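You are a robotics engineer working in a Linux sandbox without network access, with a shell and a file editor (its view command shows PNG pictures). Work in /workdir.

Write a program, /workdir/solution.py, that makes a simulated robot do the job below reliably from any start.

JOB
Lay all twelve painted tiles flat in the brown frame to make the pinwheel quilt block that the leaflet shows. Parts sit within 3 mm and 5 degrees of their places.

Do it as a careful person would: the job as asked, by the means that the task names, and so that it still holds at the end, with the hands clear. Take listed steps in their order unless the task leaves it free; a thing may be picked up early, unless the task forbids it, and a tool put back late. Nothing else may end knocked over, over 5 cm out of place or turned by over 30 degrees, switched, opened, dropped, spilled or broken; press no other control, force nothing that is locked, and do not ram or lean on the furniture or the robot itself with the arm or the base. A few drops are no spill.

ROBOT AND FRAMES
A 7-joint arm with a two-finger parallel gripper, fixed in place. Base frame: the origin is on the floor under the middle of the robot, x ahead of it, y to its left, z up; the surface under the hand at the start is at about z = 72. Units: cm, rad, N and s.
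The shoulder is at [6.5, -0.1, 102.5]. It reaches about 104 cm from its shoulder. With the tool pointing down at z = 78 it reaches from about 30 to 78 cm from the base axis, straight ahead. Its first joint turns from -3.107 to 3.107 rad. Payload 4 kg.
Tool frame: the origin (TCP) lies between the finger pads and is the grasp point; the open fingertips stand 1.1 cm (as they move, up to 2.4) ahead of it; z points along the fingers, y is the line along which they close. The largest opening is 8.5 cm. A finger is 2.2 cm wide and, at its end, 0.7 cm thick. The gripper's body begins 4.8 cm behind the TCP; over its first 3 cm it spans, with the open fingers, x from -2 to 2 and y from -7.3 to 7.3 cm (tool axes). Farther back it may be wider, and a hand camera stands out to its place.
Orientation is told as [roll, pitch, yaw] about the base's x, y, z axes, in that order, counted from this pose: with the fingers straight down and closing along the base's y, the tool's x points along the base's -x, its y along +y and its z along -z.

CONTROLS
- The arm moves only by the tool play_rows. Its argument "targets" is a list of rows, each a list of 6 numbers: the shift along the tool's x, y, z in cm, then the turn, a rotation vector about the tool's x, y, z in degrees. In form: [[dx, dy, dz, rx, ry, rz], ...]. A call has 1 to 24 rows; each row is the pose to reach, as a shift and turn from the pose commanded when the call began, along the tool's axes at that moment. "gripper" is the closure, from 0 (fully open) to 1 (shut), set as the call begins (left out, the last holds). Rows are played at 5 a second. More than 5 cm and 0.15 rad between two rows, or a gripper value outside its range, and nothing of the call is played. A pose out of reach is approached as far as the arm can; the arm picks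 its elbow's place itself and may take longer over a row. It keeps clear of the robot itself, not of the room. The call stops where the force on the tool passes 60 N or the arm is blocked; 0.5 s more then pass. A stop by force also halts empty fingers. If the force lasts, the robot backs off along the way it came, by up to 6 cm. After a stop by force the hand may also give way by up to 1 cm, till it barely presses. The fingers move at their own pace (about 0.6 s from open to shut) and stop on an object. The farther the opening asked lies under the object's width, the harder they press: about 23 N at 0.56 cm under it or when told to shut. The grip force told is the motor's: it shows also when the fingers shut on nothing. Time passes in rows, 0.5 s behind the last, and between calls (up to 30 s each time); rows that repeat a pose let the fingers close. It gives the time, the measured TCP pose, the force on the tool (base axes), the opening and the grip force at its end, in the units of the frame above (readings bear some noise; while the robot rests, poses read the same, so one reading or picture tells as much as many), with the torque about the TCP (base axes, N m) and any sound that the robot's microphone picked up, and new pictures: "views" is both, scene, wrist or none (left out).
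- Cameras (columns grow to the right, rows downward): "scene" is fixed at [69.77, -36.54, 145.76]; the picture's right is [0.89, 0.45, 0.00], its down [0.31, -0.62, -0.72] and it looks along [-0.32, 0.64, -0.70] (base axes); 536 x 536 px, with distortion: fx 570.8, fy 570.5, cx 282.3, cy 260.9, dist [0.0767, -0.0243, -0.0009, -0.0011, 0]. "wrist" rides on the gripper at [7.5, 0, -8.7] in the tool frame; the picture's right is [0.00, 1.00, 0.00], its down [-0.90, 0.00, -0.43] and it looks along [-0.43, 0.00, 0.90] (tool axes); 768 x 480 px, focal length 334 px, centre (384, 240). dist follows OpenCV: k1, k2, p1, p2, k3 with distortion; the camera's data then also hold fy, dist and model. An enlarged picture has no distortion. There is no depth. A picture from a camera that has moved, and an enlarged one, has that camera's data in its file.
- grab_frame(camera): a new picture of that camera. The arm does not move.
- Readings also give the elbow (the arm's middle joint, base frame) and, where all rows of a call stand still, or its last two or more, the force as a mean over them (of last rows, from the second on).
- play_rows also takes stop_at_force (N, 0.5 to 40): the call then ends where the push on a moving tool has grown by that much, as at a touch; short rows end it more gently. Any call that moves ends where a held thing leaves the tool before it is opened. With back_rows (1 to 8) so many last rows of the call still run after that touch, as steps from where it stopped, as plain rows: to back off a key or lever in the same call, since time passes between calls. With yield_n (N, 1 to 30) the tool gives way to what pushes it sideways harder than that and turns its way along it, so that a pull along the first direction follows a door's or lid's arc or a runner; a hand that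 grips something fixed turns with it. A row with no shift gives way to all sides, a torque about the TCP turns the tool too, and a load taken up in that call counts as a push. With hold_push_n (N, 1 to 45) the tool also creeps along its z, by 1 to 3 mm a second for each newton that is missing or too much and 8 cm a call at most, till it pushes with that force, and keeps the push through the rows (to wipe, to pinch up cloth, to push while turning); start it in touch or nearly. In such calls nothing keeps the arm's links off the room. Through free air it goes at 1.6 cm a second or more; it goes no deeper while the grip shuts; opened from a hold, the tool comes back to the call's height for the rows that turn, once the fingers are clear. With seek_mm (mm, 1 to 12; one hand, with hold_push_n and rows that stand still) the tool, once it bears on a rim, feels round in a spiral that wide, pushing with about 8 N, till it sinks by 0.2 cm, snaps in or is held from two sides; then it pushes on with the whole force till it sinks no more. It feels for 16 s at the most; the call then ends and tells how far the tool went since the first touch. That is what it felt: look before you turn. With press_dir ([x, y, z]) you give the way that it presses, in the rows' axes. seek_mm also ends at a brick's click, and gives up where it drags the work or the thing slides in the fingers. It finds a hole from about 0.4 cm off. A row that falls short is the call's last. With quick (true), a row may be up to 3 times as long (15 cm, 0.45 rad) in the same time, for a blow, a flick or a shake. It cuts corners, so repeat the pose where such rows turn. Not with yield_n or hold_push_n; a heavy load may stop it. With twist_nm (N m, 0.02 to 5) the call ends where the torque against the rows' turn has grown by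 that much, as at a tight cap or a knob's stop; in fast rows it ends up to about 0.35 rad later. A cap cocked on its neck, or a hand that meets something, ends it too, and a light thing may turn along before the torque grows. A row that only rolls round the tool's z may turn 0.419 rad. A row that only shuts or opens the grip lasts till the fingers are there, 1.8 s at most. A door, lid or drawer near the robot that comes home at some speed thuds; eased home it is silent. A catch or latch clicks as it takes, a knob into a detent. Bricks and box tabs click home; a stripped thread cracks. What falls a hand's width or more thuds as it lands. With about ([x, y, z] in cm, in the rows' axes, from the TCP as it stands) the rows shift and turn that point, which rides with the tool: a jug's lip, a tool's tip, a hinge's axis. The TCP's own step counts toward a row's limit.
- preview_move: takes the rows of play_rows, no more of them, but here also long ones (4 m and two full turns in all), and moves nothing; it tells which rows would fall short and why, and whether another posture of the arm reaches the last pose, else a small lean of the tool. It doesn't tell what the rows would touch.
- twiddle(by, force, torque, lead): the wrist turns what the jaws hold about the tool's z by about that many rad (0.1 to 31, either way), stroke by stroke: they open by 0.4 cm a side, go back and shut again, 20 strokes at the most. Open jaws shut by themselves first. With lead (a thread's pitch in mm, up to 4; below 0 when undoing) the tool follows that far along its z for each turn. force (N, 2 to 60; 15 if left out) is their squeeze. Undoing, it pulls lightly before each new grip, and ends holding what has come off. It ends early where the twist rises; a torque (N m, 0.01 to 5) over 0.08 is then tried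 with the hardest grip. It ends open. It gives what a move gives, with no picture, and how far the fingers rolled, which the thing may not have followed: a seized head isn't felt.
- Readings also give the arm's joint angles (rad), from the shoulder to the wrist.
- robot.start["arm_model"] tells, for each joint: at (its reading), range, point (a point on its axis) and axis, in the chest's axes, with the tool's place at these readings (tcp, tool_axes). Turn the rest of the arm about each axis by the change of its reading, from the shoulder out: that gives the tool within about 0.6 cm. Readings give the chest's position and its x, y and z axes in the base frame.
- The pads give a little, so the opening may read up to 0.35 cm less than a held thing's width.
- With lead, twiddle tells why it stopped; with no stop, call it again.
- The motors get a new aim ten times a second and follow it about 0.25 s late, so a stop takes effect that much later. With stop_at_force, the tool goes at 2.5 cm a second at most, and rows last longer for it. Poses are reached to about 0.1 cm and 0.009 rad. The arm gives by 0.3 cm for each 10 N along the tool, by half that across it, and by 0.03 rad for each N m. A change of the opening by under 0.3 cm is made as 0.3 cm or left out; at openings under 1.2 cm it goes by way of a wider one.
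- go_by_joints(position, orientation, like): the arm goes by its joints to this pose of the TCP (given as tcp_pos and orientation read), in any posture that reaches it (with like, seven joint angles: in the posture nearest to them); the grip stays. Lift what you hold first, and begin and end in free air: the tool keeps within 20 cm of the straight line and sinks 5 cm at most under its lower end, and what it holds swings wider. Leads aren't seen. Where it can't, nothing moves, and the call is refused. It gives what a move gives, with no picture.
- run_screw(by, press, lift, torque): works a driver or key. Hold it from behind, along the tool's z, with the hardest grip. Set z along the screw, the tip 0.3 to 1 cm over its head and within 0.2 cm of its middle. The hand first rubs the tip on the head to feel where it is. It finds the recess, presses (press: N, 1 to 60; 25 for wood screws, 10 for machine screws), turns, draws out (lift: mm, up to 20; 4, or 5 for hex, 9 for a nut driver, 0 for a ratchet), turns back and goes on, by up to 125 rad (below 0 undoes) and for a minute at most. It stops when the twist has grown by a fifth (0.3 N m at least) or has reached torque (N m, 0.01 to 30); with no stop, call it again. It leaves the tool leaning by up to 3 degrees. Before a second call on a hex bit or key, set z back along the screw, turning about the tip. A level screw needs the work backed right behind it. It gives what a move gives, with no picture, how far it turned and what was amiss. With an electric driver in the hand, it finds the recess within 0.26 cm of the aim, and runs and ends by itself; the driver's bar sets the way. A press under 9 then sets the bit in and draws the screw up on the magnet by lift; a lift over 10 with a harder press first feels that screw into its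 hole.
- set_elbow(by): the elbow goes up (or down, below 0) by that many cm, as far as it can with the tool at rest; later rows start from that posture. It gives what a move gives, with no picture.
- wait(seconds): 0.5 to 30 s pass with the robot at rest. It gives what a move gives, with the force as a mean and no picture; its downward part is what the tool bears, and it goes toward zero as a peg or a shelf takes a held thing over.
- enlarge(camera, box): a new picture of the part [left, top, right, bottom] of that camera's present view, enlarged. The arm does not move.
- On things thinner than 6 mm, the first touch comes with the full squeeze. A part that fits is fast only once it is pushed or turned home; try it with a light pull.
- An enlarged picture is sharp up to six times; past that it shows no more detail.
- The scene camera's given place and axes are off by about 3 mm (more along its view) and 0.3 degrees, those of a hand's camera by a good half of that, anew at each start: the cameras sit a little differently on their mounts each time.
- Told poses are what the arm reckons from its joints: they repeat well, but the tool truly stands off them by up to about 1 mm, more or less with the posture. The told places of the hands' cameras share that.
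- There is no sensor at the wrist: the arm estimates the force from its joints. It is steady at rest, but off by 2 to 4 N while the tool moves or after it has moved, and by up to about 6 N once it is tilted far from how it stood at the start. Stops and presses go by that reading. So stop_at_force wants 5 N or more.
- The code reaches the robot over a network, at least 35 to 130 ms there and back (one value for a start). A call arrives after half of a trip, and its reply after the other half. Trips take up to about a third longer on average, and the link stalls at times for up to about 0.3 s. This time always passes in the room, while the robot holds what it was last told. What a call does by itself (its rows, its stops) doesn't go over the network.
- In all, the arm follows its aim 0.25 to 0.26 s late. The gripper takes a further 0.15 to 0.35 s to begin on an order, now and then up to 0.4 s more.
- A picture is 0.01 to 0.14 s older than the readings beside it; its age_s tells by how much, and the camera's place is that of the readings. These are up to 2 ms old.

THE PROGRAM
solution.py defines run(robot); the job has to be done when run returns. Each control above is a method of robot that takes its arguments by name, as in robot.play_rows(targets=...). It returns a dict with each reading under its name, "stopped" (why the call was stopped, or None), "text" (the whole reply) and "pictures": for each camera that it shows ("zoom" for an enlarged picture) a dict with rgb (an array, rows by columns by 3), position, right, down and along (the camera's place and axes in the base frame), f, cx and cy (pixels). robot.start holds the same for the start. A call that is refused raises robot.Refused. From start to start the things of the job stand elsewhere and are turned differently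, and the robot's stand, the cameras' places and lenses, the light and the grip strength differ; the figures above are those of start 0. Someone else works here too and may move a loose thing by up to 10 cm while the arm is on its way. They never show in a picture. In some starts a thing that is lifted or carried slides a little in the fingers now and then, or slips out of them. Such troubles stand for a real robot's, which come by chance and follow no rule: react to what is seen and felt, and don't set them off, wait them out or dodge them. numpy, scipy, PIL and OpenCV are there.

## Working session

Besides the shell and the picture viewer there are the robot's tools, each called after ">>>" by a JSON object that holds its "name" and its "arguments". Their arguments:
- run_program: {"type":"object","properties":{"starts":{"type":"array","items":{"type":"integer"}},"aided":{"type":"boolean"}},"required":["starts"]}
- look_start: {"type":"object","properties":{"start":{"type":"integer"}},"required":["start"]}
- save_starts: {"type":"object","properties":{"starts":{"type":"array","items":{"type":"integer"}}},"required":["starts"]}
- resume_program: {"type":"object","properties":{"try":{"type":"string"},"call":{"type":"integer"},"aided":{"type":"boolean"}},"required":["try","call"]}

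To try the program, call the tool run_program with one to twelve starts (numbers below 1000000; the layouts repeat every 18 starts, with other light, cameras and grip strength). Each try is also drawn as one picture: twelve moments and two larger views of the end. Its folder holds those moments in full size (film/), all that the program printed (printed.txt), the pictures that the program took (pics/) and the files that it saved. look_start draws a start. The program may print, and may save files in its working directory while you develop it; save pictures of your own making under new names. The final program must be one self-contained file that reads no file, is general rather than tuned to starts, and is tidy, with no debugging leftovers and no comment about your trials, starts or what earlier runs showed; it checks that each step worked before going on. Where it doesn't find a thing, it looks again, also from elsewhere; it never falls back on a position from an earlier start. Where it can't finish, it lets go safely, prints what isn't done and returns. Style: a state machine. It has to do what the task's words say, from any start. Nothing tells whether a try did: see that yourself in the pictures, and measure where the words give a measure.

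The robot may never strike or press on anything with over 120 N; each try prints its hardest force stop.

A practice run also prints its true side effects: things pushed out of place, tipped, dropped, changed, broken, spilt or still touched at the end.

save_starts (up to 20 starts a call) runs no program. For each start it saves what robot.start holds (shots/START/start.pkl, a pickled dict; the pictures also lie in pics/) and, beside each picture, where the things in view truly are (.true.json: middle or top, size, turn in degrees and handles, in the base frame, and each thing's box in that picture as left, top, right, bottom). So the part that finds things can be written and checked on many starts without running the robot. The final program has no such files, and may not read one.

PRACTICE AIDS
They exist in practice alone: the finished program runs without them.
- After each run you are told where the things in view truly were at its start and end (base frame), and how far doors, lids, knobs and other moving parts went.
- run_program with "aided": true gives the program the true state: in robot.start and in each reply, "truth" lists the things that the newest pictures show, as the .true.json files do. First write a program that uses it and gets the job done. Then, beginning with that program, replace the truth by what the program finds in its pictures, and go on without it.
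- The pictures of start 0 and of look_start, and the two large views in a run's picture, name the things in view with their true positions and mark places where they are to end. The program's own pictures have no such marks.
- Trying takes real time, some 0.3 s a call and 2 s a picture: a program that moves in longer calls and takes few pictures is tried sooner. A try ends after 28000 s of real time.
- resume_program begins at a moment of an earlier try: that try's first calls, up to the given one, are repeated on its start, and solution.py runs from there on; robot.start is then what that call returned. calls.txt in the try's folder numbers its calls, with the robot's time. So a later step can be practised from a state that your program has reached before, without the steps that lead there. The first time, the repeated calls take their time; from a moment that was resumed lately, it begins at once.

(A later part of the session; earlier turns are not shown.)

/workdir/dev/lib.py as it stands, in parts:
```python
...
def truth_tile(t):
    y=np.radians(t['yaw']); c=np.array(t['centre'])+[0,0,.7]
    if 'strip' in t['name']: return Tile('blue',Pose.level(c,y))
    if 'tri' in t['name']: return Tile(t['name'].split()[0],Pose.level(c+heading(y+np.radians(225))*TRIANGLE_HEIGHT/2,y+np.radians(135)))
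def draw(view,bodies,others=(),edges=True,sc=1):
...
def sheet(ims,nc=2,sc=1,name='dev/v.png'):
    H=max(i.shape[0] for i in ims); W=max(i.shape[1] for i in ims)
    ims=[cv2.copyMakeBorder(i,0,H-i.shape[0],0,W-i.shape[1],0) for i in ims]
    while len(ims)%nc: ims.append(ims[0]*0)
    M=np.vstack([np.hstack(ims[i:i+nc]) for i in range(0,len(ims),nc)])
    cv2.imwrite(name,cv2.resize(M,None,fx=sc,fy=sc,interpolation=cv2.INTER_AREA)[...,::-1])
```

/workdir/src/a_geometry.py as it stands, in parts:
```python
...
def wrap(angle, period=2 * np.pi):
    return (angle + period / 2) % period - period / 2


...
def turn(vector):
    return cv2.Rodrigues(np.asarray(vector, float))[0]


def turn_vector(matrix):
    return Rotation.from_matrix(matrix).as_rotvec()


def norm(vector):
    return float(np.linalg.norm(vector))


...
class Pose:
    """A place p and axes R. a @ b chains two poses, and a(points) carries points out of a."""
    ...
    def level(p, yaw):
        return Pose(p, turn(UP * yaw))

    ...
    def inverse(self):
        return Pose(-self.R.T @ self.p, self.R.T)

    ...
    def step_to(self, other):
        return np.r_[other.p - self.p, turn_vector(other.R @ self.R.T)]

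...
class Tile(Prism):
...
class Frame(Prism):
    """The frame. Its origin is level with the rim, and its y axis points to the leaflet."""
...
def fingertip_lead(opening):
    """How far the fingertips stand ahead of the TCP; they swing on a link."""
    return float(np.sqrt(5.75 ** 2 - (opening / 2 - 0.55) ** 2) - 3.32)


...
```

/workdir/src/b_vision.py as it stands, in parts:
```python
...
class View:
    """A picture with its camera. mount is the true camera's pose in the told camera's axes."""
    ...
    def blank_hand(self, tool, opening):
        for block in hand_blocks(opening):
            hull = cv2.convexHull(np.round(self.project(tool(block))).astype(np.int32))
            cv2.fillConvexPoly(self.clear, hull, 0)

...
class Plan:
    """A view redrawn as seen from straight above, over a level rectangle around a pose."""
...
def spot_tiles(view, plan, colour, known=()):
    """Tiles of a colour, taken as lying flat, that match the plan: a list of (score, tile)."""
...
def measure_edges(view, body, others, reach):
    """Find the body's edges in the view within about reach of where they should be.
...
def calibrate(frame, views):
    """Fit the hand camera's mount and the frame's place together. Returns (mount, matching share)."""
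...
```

```bash
cd /workdir; cat > dev/t4.py <<'E'
exec(open('dev/lib.py').read())
L=pickle.load(open('runs/005_start15/log.pkl','rb'))
mp,mR,grey,fp,fR=pickle.load(open('dev/cal15.pkl','rb')); mount=Pose(mp,mR)
def mk(l):
    v=View(l['pic'],grey,mount); v.blank_hand(Pose(l['p'],l['R']),l['w']); return v
fr=Frame(Pose(fp,fR)); ims=[]
TF=Pose.level((49.5,3.5,74.1),-np.pi/2)
def fmt(s): return ' '.join(f'{x:5.2f}' for x in s[:3])+' |'+' '.join(f'{x:5.1f}' for x in np.degrees(s[3:]))
placed=[]
for i,l in enumerate(L):
    tag=l['tag'].split(); 
    if tag[0]=='look':
        col='blue' if tag[1]=='strip' else tag[1]
        v=mk(l); v2=mk(L[i+1]); plan=Plan(v,Pose((*L[i+1]['p'][:2],74.0)),12,12,0.2)
        sc,t=min(spot_tiles(v,plan,col),key=lambda x:norm(x[1].pose.p-L[i+1]['p'])); p0=t.pose
        u=min([truth_tile(x) for x in l['truth'] if truth_tile(x)],key=lambda u:norm(u.pose.p-t.pose.p))
        out=f'{i} {col} {sc:.2f}'
        for vs in ([v],[v,v2]):
            t.pose=p0; q=fit([t],vs,[],[1,1,.5,.25,.25,.3],[.5,.4,.25,.15,.1,.06,.05])
            s=u.pose.step_to(t.pose); s[5]=wrap(t.pose.yaw-u.pose.yaw,np.pi); s[3:5]=turn_vector(t.pose.R@turn(-UP*t.pose.yaw))[:2]
            out+=f'   q{q[0]:.2f} {fmt(s)}'
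        print(out)
    if tag[0] in('hover','hoverz') and l['w']>0:
        col='blue' if tag[1]=='strip' else tag[1]
        v=mk(l); tool=Pose(l['p'],l['R']); best=None
        for y in (0,np.pi):
            nom=Pose((0,0,fingertip_lead(l['w'])-.55),TOOL_DOWN@turn(UP*y)); t=Tile(col,tool@nom)
            q=fit([t],[v],[],[.5,.1,.3,.01,.15,.015],[.3,.2,.1,.06,.05])
            if best is None or q>best[0]: best=(q,t,(tool@nom).step_to(t.pose)@np.kron(np.eye(2),tool.R))
        q,t,s=best
        f=Frame(fr.pose); pl=[Tile(c,fr.pose@p) for c,p in placed]
        q2=fit([f]+pl,[v],[f,t]+pl,[.15,.15,.1,.002,.002,.01],[.2,.1,.06,.05])
        print('   ',tag[0],f'q{q[0]:.2f} {q[1]}',fmt(s),f'  frame q{q2[0]:.2f} {q2[1]}',fmt(fr.pose.step_to(f.pose)))
        held=f.pose.inverse()@t.pose
        if i in (28,43,71,92): ims.append(draw(v,[t,f]+pl,[t,f]+pl))
    if tag[0]=='afterz' and i!=80:
        v=mk(l); f=Frame(fr.pose); pl=[Tile(c,fr.pose@p) for c,p in placed]; t=Tile(col,fr.pose@Pose.level((*held.p[:2],.7),held.yaw))
        q2=fit([f]+pl,[v],[f,t]+pl,[.15,.15,.1,.002,.002,.01],[.2,.1,.06,.05]); t.pose=f.pose@fr.pose.inverse()@t.pose; p0=t.pose
        q=fit([t],[v],[f]+pl,[.5,.5,.3,.1,.1,.1],[.25,.15,.1,.06,.05])
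        print('    after',f'q{q[0]:.2f} {q[1]}',fmt(p0.step_to(t.pose)),f'  frame q{q2[0]:.2f} {q2[1]}',fmt(fr.pose.step_to(f.pose)))
        placed.append((col,f.pose.inverse()@t.pose))
        if i in (73,94): ims.append(draw(v,[t,f]+pl,[t,f]+pl))
sheet(ims)
E
python3 dev/t4.py
```

```text
11 blue 0.89   q1.00  0.06  0.04 -0.04 | -1.2  -1.0  -0.0   q0.99  0.08 -0.01  0.09 |  0.3  -5.0  -0.0
    hover q1.00 56 -0.07  0.05  0.07 |  0.0  -0.6  -0.3   frame q0.83 127  0.01  0.02  0.07 |  0.0  -0.0   0.1
    hoverz q1.00 43  0.01  0.05  0.09 | -0.0  -0.2  -0.3   frame q1.00 21  0.01 -0.07  0.04 | -0.0  -0.0   0.1
    after q1.00 72 -0.09 -0.10 -0.08 | -1.2  -0.2   0.3   frame q1.00 89 -0.00 -0.06  0.02 | -0.0  -0.0   0.1
18 blue 0.92   q0.96  0.08 -0.02 -0.02 | -9.0  -3.7   0.1   q0.95  0.03 -0.05 -0.11 | -6.5  -2.0   0.1
    hover q1.00 56 -0.04  0.02 -0.04 |  0.0  -0.6  -0.2   frame q0.98 176  0.06 -0.05  0.11 | -0.0  -0.0   0.2
    hoverz q1.00 43  0.00  0.02 -0.03 | -0.0  -0.3  -0.2   frame q1.00 34  0.03 -0.02 -0.02 |  0.0  -0.0   0.1
    after q0.64 49 -0.12 -0.04  0.80 | -0.3  -3.8   0.2   frame q0.96 108  0.08 -0.04  0.10 |  0.0   0.0  -0.1
25 blue 0.91   q1.00  0.05 -0.08 -0.06 |  2.4   0.4   0.4   q1.00  0.01 -0.06  0.01 |  0.9   0.2   0.4
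    hover q1.00 55  0.02  0.02 -0.01 | -0.0  -0.6  -0.4   frame q0.66 125  0.10  0.09  0.03 | -0.0  -0.0   0.2
    hoverz q1.00 43  0.00  0.02  0.05 | -0.0   0.1  -0.4   frame q0.97 36  0.10  0.12  0.05 | -0.0   0.0   0.4
    after q1.00 67  0.05  0.03 -0.16 | -1.1   0.1   0.5   frame q0.78 97  0.08  0.11  0.11 | -0.0  -0.0   0.1
32 blue 0.91   q1.00  0.12  0.02 -0.06 |  0.5   1.8   0.2   q0.99  0.07 -0.01  0.03 | -1.1   0.4   0.2
    hover q1.00 54  0.17 -0.00 -0.03 | -0.0  -0.9  -0.1   frame q0.61 94 -0.01  0.03  0.02 |  0.0   0.0  -0.1
    hoverz q0.98 43 -0.00 -0.00  0.02 |  0.0  -0.0  -0.1   frame q0.88 21 -0.05  0.03  0.02 | -0.0   0.0  -0.2
    after q1.00 72 -0.06  0.01 -0.16 | -0.1   0.4  -0.2   frame q0.85 120 -0.03  0.02  0.10 |  0.0  -0.0   0.0
39 red 0.89   q1.00  0.07  0.01  0.01 |  0.0  -0.4   0.4   q1.00  0.06  0.01  0.09 | -0.3  -3.9   0.8
    hover q1.00 47 -0.05 -0.00  0.05 | -0.1  -1.4  -0.3   frame q0.60 151  0.02 -0.06  0.11 |  0.0  -0.0   0.0
    hoverz q1.00 49 -0.08 -0.00  0.02 |  0.0   0.6  -0.4   frame q0.58 74  0.03 -0.08  0.17 | -0.0  -0.0  -0.0
    after q1.00 44  0.15 -0.08 -0.02 | -1.1   0.9  -0.0   frame q0.55 146  0.01 -0.03  0.11 |  0.0  -0.0   0.1
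46 red 0.88   q1.00  0.05  0.02 -0.02 | -0.1  -0.2   0.4   q1.00  0.04  0.03  0.05 | -1.1  -0.9   0.2
    hover q1.00 47 -0.12 -0.01 -0.06 |  0.0  -0.5  -0.2   frame q0.79 199 -0.03  0.01  0.07 | -0.0   0.1   0.1
    hoverz q1.00 50 -0.13 -0.00 -0.04 |  0.0  -0.3  -0.3   frame q0.84 148 -0.02  0.07  0.02 |  0.0   0.0   0.1
    after q1.00 44 -0.01 -0.05 -0.13 |  0.0  -0.5   0.1   frame q0.89 255 -0.06  0.01  0.13 | -0.0   0.1   0.1
53 yellow 0.92   q1.00  0.05 -0.05  0.05 |  0.8   0.8   0.7   q1.00  0.04 -0.04 -0.00 | -0.9  -0.3   0.9
    hover q1.00 48 -0.05  0.01 -0.02 |  0.1  -0.7  -0.7   frame q0.74 191  0.03 -0.02  0.19 | -0.2  -0.0   0.1
    hoverz q1.00 48 -0.05  0.02 -0.02 |  0.1  -0.8  -0.7   frame q0.77 145  0.04  0.01  0.15 | -0.1  -0.0   0.3
    after q1.00 44  0.10 -0.01 -0.16 |  0.5   0.2   0.3   frame q0.78 241  0.04 -0.03  0.16 | -0.1  -0.0   0.1
60 yellow 0.88   q1.00  0.01  0.01  0.08 |  0.7   0.2   0.2   q1.00  0.01  0.00  0.04 | -1.0   0.0   0.4
    hover q1.00 47 -0.05  0.02 -0.05 |  0.0  -0.3  -0.0   frame q0.78 197 -0.00  0.11  0.00 |  0.0   0.0   0.1
    hoverz q1.00 48 -0.05  0.02 -0.06 | -0.0  -0.3  -0.1   frame q0.89 161  0.02  0.11 -0.03 |  0.0   0.0   0.2
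    after q1.00 44  0.14  0.10 -0.06 | -0.6  -0.6   0.1   frame q0.75 242 -0.02  0.09 -0.02 |  0.1   0.1   0.1
67 cream 0.92   q1.00  0.05 -0.08  0.09 | -0.6   0.5   0.3   q1.00  0.05 -0.07  0.08 | -1.1   0.7   0.4
    hover q0.98 47  0.09  0.02 -0.05 | -0.0  -0.7  -0.1   frame q0.92 228 -0.06 -0.03  0.15 |  0.0   0.0   0.1
    hoverz q0.96 48  0.07  0.02 -0.04 | -0.0  -0.7  -0.1   frame q0.91 168 -0.06 -0.03  0.15 |  0.0   0.0   0.0
    after q1.00 44  0.00 -0.01 -0.07 | -0.4  -0.0   0.2   frame q0.84 323 -0.05 -0.03  0.15 |  0.1  -0.0   0.1
74 cream 0.90   q0.98 -0.14  0.14 -0.01 | -0.6 -15.5   0.6   q0.89 -0.12  0.15 -0.24 | -0.6 -14.8   0.6
    hover q0.37 15  0.10 -0.00  0.00 |  0.0  -1.1  -0.1   frame q0.75 223  0.07 -0.01  0.14 |  0.0   0.1   0.0
    hoverz q0.44 18  0.12 -0.01 -0.03 |  0.0  -1.6   0.0   frame q0.68 149  0.08 -0.01  0.12 | -0.0   0.0  -0.1
81 cream 0.93   q1.00  0.06  0.04  0.07 | -0.0  -0.8   0.7   q1.00  0.05  0.03  0.01 | -0.6  -0.1   0.8
    hover q1.00 48  0.01  0.00 -0.07 |  0.0   0.0  -0.7   frame q0.71 265  0.04  0.04  0.17 |  0.1  -0.2   0.1
    hoverz q1.00 48 -0.01  0.01 -0.05 |  0.0  -0.1  -0.8   frame q0.78 176  0.01  0.05  0.12 | -0.0  -0.0   0.2
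    after q1.00 44  0.02  0.02 -0.06 |  0.1  -0.4  -1.0   frame q0.73 285  0.02  0.02  0.09 | -0.0  -0.0   0.3
88 cream 0.95   q1.00 -0.04 -0.08  0.08 | -0.2  -0.7   0.4   q1.00 -0.04 -0.07  0.04 |  0.1   0.1   0.4
    hover q1.00 48 -0.03  0.01  0.07 |  0.0  -0.3  -0.2   frame q0.90 245 -0.04  0.09  0.11 | -0.1  -0.1   0.1
    hoverz q1.00 50 -0.04  0.01  0.08 |  0.0  -0.4  -0.2   frame q0.92 184 -0.05  0.09  0.10 | -0.0  -0.0   0.1
    after q1.00 44 -0.06  0.00 -0.06 | -0.0  -0.1  -0.5   frame q0.87 375 -0.05  0.11  0.09 | -0.0  -0.0   0.2
```

View /workdir/dev/v.png

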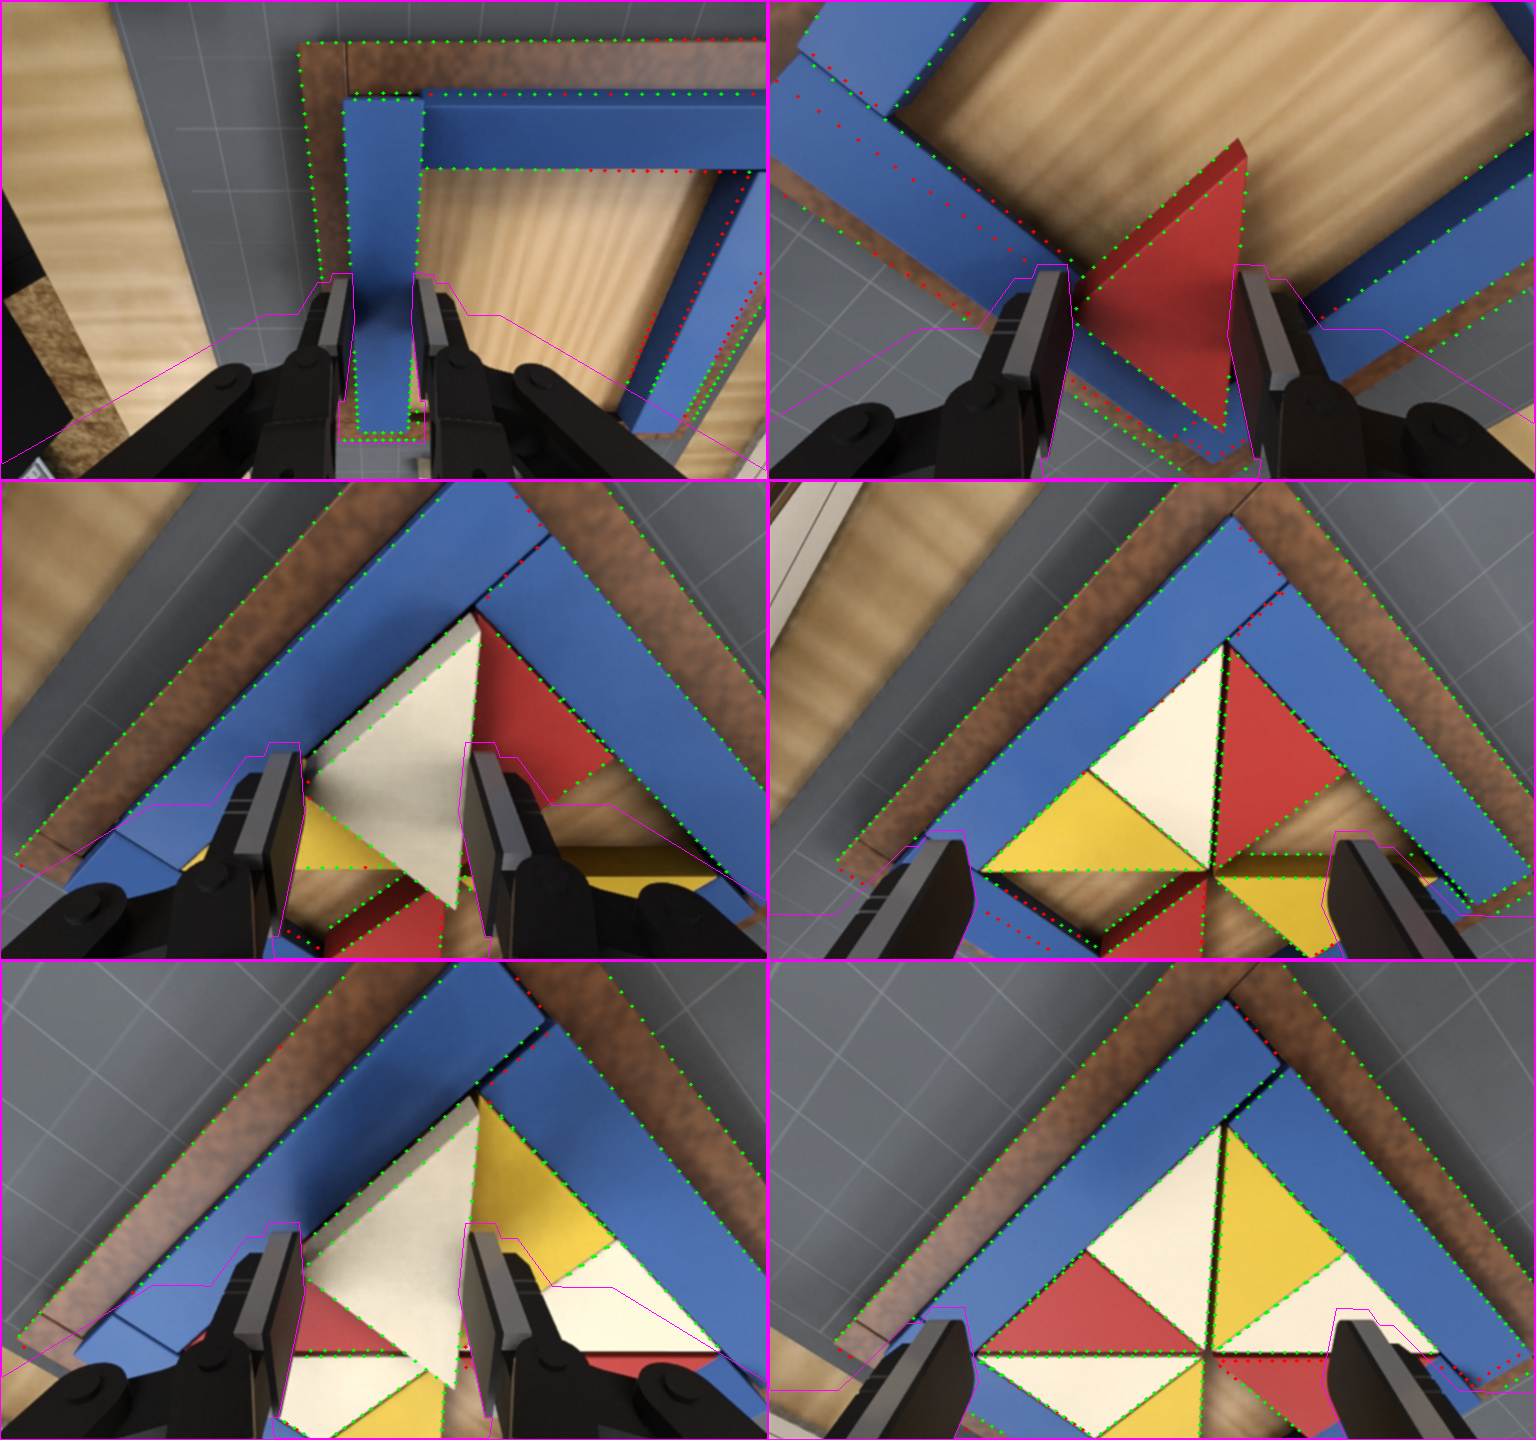

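```bash
cd /workdir; cat > dev/t5.py <<'E'
exec(open('dev/lib.py').read())
def bundle(path,tags,fpose,grey):
    L=pickle.load(open(path,'rb')); L=[l for i,l in enumerate(L) if l['tag'] in tags and i<16]
    vs=[View(l['pic'],grey) for l in L]; fr=Frame(fpose)
    mount,q=calibrate(fr,[v for v,l in zip(vs,L) if l['tag'] in('calib','frame')])
    for v,l in zip(vs,L): v.camera=v.told@mount; v.blank_hand(Pose(l['p'],l['R']),l['w'])
    frs=[Frame(fr.pose) for v in vs]
    occ=[[Tile('blue',Pose(l['p'],l['R'])@Pose((0,0,1.87),TOOL_DOWN))] if 'hover' in l['tag'] else [] for l in L]
    for f,v,o in zip(frs,vs,occ): fit([f],[v],o,[.3,.3,.3,.003,.003,.02],[.2,.1,.06,.05])
    n=len(vs); J=[];M=[];W=[]
    for k,(f,v,o) in enumerate(zip(frs,vs,occ)):
        P,A,m,w=measure_edges(v,f,o,0.05); loc=f.pose.inverse()(P)
        ax=np.abs(loc[:,:2]).argmax(1); out=np.zeros_like(loc); out[np.arange(len(loc)),ax]=np.sign(loc[np.arange(len(loc)),ax]); out=out@f.pose.R.T
        outer=np.abs(loc[:,:2]).max(1)>9.5; top=loc[:,2]>-.1
        g=(A*out).sum(1); P0=fr.pose(loc); m=m+(A*(P-P0)).sum(1)
        nui=np.zeros((len(P),6*n)); nui[:,6*k:6*k+6]=np.c_[A,np.cross(P-v.camera.p,A)]
        J.append(np.c_[-A@v.told.R,-np.cross(P-v.camera.p,A)@v.told.R,A,np.cross(P-fr.pose.p,A),g*(outer&top),g*(~outer&top),g*(~outer&~top),A[:,2]*(~outer&~top),g*(outer&~top),nui]); M.append(m); W.append(w)
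    J=np.vstack(J);M=np.concatenate(M);W=np.concatenate(W)
    sp=np.r_[[.3]*3,[.006]*3,3,3,.01,.001,.001,.3,[.2]*5,([.03]*3+[.0005]*3)*n]
    x=np.zeros(len(sp))
    for it in range(8):
        r=M-J@x; w=W/(1+(r/(.2 if it<2 else .02))**2)/.03**2; x=np.linalg.solve((J.T*w)@J+np.diag(1/sp**2),(J.T*w)@M)
    print('mount',mount.p+x[:3],(turn_vector(mount.R)+x[3:6])*1000,'frame',fr.pose.p+x[6:9],np.degrees(fr.pose.yaw+x[11]))
    print('outer',FRAME_OUTER+2*x[12],'inner top',FRAME_INNER+2*x[13],'inner floor',FRAME_INNER+2*x[14],'floor dz',x[15],'outer foot',FRAME_OUTER+2*x[16],'rms',np.median(abs(M-J@x)))
    print(x[17:].reshape(-1,6)[:,:3].T)
bundle('runs/005_start15/log.pkl',('calib','survey','hover strip','hoverz strip'),Pose.level((49.5,3.5,74.1),-np.pi/2),np.log([100,103,108.]))
bundle('runs/003_start1/log.pkl',('frame','framez','low','closed'),Pose.level((44.5,3.5,74.1),-np.pi/2),np.log([75,80,90.]))
E
python3 dev/t5.py
```

```text
mount [ 0.004 -0.29   0.342] [1.192 2.073 0.522] frame [49.544  3.481 74.1  ] -90.0035167083878
outer 20.025949711088064 inner top 16.925030417504498 inner floor 16.899449136613114 floor dz 0.11604529290131625 outer foot 19.9280912399776 rms 0.008553729062465355
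[[ 0.032 -0.003  0.014 -0.007 -0.016 -0.008  0.007 -0.    -0.038 -0.001  0.015  0.005]
 [-0.003 -0.007 -0.003 -0.027 -0.012 -0.005 -0.014  0.025  0.004 -0.016  0.066 -0.009]
 [ 0.003  0.006 -0.004  0.008  0.005  0.009 -0.009  0.007 -0.029 -0.014  0.006  0.014]]
mount [0.168 0.047 0.156] [ 4.15   0.304 -4.745] frame [44.528  3.459 74.1  ] -89.89832068389099
outer 20.00523698620023 inner top 16.92289036260776 inner floor 16.900879140993013 floor dz 0.09233902982414476 outer foot 20.08 rms 0.00652737784251471
[[-0.02  -0.022  0.006  0.007  0.001  0.008  0.012  0.009]
 [-0.008 -0.012  0.002  0.005  0.001 -0.012  0.02   0.003]
 [-0.    -0.009  0.005  0.    -0.001 -0.01   0.014  0.003]]
```

```bash
cd /workdir && ls -la . src dev runs && cat src/a_geometry.py
```

```text
.:
total 40
drwxr-xr-x  8 agent agent 4096 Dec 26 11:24 .
drwxr-xr-x 22 root  root  4096 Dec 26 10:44 ..
drwxr-xr-x  2 agent agent 4096 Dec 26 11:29 dev
drwxr-xr-x  2 agent agent 4096 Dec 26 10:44 pics
drwxr-xr-x  6 agent agent 4096 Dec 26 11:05 runs
drwxr-xr-x 38 agent agent 4096 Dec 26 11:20 shots
-rw-r--r--  1 agent agent 7714 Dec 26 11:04 solution.py
drwxr-xr-x  2 agent agent 4096 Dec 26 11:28 src
drwxr-xr-x  3 agent agent 4096 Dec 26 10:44 start0

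dev:
total 24888
drwxr-xr-x 2 agent agent    4096 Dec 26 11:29 .
drwxr-xr-x 8 agent agent    4096 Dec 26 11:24 ..
-rw-r--r-- 1 agent agent    4911 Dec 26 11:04 aided.py
-rw-r--r-- 1 agent agent    1699 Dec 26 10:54 base.py
-rw-r--r-- 1 agent agent     491 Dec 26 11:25 cal15.pkl
-rw-r--r-- 1 agent agent    2220 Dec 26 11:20 col.py
-rw-r--r-- 1 agent agent  455041 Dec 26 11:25 det_0.png
-rw-r--r-- 1 agent agent  505565 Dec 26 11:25 det_1.png
-rw-r--r-- 1 agent agent  502738 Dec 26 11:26 det_10.png
-rw-r--r-- 1 agent agent  492575 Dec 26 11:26 det_11.png
-rw-r--r-- 1 agent agent  473640 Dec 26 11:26 det_13.png
-rw-r--r-- 1 agent agent  545216 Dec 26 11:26 det_14.png
-rw-r--r-- 1 agent agent  475678 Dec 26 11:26 det_15.png
-rw-r--r-- 1 agent agent  565748 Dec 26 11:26 det_16.png
-rw-r--r-- 1 agent agent  497068 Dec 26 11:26 det_17.png
-rw-r--r-- 1 agent agent  485632 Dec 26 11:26 det_19.png
-rw-r--r-- 1 agent agent  486534 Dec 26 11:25 det_2.png
-rw-r--r-- 1 agent agent  499675 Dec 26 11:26 det_21.png
-rw-r--r-- 1 agent agent  525469 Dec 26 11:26 det_22.png
-rw-r--r-- 1 agent agent  485734 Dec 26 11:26 det_24.png
-rw-r--r-- 1 agent agent  537020 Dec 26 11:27 det_25.png
-rw-r--r-- 1 agent agent  522081 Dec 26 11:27 det_27.png
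-rw-r--r-- 1 agent agent  483128 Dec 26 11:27 det_28.png
-rw-r--r-- 1 agent agent  498930 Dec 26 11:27 det_29.png
-rw-r--r-- 1 agent agent  490022 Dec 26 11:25 det_3.png
-rw-r--r-- 1 agent agent  528292 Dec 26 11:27 det_31.png
-rw-r--r-- 1 agent agent  474132 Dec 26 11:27 det_33.png
-rw-r--r-- 1 agent agent  485971 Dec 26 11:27 det_35.png
-rw-r--r-- 1 agent agent  504773 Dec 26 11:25 det_4.png
-rw-r--r-- 1 agent agent  515042 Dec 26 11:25 det_5.png
-rw-r--r-- 1 agent agent  506259 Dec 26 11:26 det_6.png
-rw-r--r-- 1 agent agent  521987 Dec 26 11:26 det_7.png
-rw-r--r-- 1 agent agent  544691 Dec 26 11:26 det_8.png
-rw-r--r-- 1 agent agent  530672 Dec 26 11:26 det_9.png
-rw-r--r-- 1 agent agent    1104 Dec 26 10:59 kin.py
-rw-r--r-- 1 agent agent    1705 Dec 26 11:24 lib.py
-rw-r--r-- 1 agent agent    1320 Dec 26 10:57 m1.py
-rw-r--r-- 1 agent agent     412 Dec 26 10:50 mont.py
-rw-r--r-- 1 agent agent 4303298 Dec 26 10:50 mont_a.png
-rw-r--r-- 1 agent agent 4503122 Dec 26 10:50 mont_b.png
-rw-r--r-- 1 agent agent     629 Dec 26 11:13 show.py
-rw-r--r-- 1 agent agent     998 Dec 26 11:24 t1.py
-rw-r--r-- 1 agent agent    2297 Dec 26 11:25 t2.py
-rw-r--r-- 1 agent agent    1091 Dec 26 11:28 t3.py
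-rw-r--r-- 1 agent agent    2682 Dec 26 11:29 t4.py
-rw-r--r-- 1 agent agent    2268 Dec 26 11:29 t5.py
-rw-r--r-- 1 agent agent 2408734 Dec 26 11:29 v.png

runs:
total 24
drwxr-xr-x 6 agent agent 4096 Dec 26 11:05 .
drwxr-xr-x 8 agent agent 4096 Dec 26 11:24 ..
drwxr-xr-x 4 agent agent 4096 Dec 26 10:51 002_start0
drwxr-xr-x 4 agent agent 4096 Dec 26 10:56 003_start1
drwxr-xr-x 4 agent agent 4096 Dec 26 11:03 004_start1
drwxr-xr-x 4 agent agent 4096 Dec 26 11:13 005_start15

src:
total 32
drwxr-xr-x 2 agent agent  4096 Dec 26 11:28 .
drwxr-xr-x 8 agent agent  4096 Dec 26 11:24 ..
-rw-r--r-- 1 agent agent  6543 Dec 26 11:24 a_geometry.py
-rw-r--r-- 1 agent agent 15571 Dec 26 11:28 b_vision.py
"""Lay twelve painted tiles into the frame as the pinwheel quilt block of the leaflet.

Lengths are in cm and angles in rad. Tiles, frame and board are prisms of known shape whose
poses are fitted to the edges in the hand camera's pictures. The state machine is class Job.
"""
import cv2
import numpy as np
from scipy.optimize import linprog
from scipy.spatial.transform import Rotation

# ---------------------------------------------------------------- the things and the design

THICK = 1.4
PATCH, BORDER, SEAM = 6.0, 2.4, 0.06
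FRAME_OUTER, FRAME_INNER = 20.08, 17.06
FRAME_HEIGHT, RIM_HEIGHT = 1.5, 0.7
BOARD_SIZE = (88.0, 29.5, 0.6)
TABLE_Z = 72.0
UP = np.array([0.0, 0.0, 1.0])
TOOL_DOWN = np.diag([-1.0, 1.0, -1.0])


def rectangle(length, width):
    return np.array([[-1, -1], [1, -1], [1, 1], [-1, 1]]) * [length / 2, width / 2]


# A tile's origin is the middle of its top face's grip line, and its y axis runs along that line.
TRIANGLE_HEIGHT = PATCH / np.sqrt(2) - SEAM / 2 * (1 + np.sqrt(2))
TRIANGLE = np.array([[-1, -0.5], [1, -0.5], [0, 0.5]]) * TRIANGLE_HEIGHT
STRIP = rectangle(2 * PATCH + BORDER - SEAM, BORDER - SEAM)
OUTLINES = {"blue": STRIP, "red": TRIANGLE, "yellow": TRIANGLE, "cream": TRIANGLE}


def wrap(angle, period=2 * np.pi):
    return (angle + period / 2) % period - period / 2


def heading(angle):
    return np.array([np.cos(angle), np.sin(angle), 0.0])


def turn(vector):
    return cv2.Rodrigues(np.asarray(vector, float))[0]


def turn_vector(matrix):
    return Rotation.from_matrix(matrix).as_rotvec()


def norm(vector):
    return float(np.linalg.norm(vector))


def ramp(value, low, high):
    return np.clip((value - low) / (high - low), 0.0, 1.0)


class Pose:
    """A place p and axes R. a @ b chains two poses, and a(points) carries points out of a."""

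    def __init__(self, p=(0, 0, 0), R=None):
        self.p = np.array(p, float)
        self.R = np.eye(3) if R is None else np.array(R, float)

    @staticmethod
    def level(p, yaw):
        return Pose(p, turn(UP * yaw))

    def __matmul__(self, other):
        return Pose(self(other.p), self.R @ other.R)

    def __call__(self, points):
        return np.asarray(points, float) @ self.R.T + self.p

    def inverse(self):
        return Pose(-self.R.T @ self.p, self.R.T)

    def moved(self, shift, spin=(0, 0, 0)):
        return Pose(self.p + shift, turn(spin) @ self.R)

    def step_to(self, other):
        return np.r_[other.p - self.p, turn_vector(other.R @ self.R.T)]

    def towards(self, other, share):
        step = self.step_to(other) * share
        return self.moved(step[:3], step[3:])

    @property
    def yaw(self):
        return float(np.arctan2(self.R[1, 0] - self.R[0, 1], self.R[0, 0] + self.R[1, 1]))

    @property
    def tilt(self):
        return float(np.arccos(np.clip(self.R[2, 2], -1, 1)))


def outward_normals(outline):
    sides = np.roll(outline, -1, 0) - outline
    return np.c_[sides[:, 1], -sides[:, 0]] / np.linalg.norm(sides, axis=1)[:, None]


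class Prism:
    """A convex outline, counter-clockwise, that reaches from its pose down by its depth."""

    def __init__(self, colour, outline, depth, pose):
        self.colour, self.outline, self.depth, self.pose = colour, outline, depth, pose
        self.normals = outward_normals(outline)
        self.offsets = (self.normals * outline).sum(1)

    def corners(self):
        top = np.c_[self.outline, np.zeros(len(self.outline))]
        return self.pose(np.vstack([top, top - UP * self.depth]))

    def rims(self):
        """The top face's edges as (start, end, height of the wall under it)."""
        return [(a, b, self.depth) for a, b in zip(self.outline, np.roll(self.outline, -1, 0))]

    def parts(self):
        return [self]

    def heights_over_faces(self, points, margin=0.0):
        local = self.pose.inverse()(np.atleast_2d(points))
        sides = local[:, :2] @ self.normals.T - self.offsets
        return np.c_[sides, local[:, 2], -self.depth - local[:, 2]] - margin

    def distance(self, points):
        """A lower bound of the points' distance from the prism; negative inside it."""
        return self.heights_over_faces(points).max(1)

    def hides(self, eye, points, margin=0.0):
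        start, end = self.heights_over_faces(eye, margin), self.heights_over_faces(points, margin)
        rate = end - start
        rate[np.abs(rate) < 1e-9] = 1e-9
        crossing = -start / rate
        enter = np.where(rate < 0, crossing, 0.0).max(1)
        leave = np.where(rate > 0, crossing, 1.0).min(1)
        return enter < np.minimum(leave, 1.0)


class Tile(Prism):
    def __init__(self, colour, pose):
        super().__init__(colour, OUTLINES[colour], THICK, pose)

    @property
    def middle(self):
        return self.pose([*self.outline.mean(0), 0.0])


class Frame(Prism):
    """The frame. Its origin is level with the rim, and its y axis points to the leaflet."""

    def __init__(self, pose):
        super().__init__("brown", rectangle(FRAME_OUTER, FRAME_OUTER), FRAME_HEIGHT, pose)

    def rims(self):
        inner = rectangle(FRAME_INNER, FRAME_INNER)
        return super().rims() + [(b, a, RIM_HEIGHT) for a, b in zip(inner, np.roll(inner, -1, 0))]

    def parts(self):
        rail = rectangle(FRAME_OUTER, (FRAME_OUTER - FRAME_INNER) / 2) + [0, (FRAME_OUTER + FRAME_INNER) / 4]
        rails = [Prism("brown", rail, FRAME_HEIGHT, self.pose @ Pose.level((0, 0, 0), k * np.pi / 2))
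                 for k in range(4)]
        floor = Prism("wood", self.outline, FRAME_HEIGHT - RIM_HEIGHT, self.pose.moved(-UP * RIM_HEIGHT))
        return rails + [floor]


def fingertip_lead(opening):
    """How far the fingertips stand ahead of the TCP; they swing on a link."""
    return float(np.sqrt(5.75 ** 2 - (opening / 2 - 0.55) ** 2) - 3.32)


def hand_blocks(opening):
    """Corner points, in tool axes, of convex blocks that enclose the fingers and the palm."""
    half, tip = opening / 2, fingertip_lead(opening)

    def slab(x, inner, outer, z):
        return [[sx * x, y, z] for sx in (-1, 1) for y in (inner, outer)]

    finger = [slab(1.1, half, half + 0.75, tip) + slab(1.1, half, half + 0.75, tip - 3.8),
              slab(0.8, half + 0.3, half + 1.3, tip - 0.2) + slab(0.8, half + 0.3, half + 1.9, tip - 4.0),
              slab(2.0, half + 0.2, half + 2.0, tip - 3.6) + slab(2.0, 0.7, 7.3, -6.5)]
    palm = slab(3.0, -3.5, 3.5, -5.4) + slab(3.0, -3.5, 3.5, -7.0)
    return [np.array(block) * [1, side, 1] for block in finger for side in (-1, 1)] + [np.array(palm)]
```

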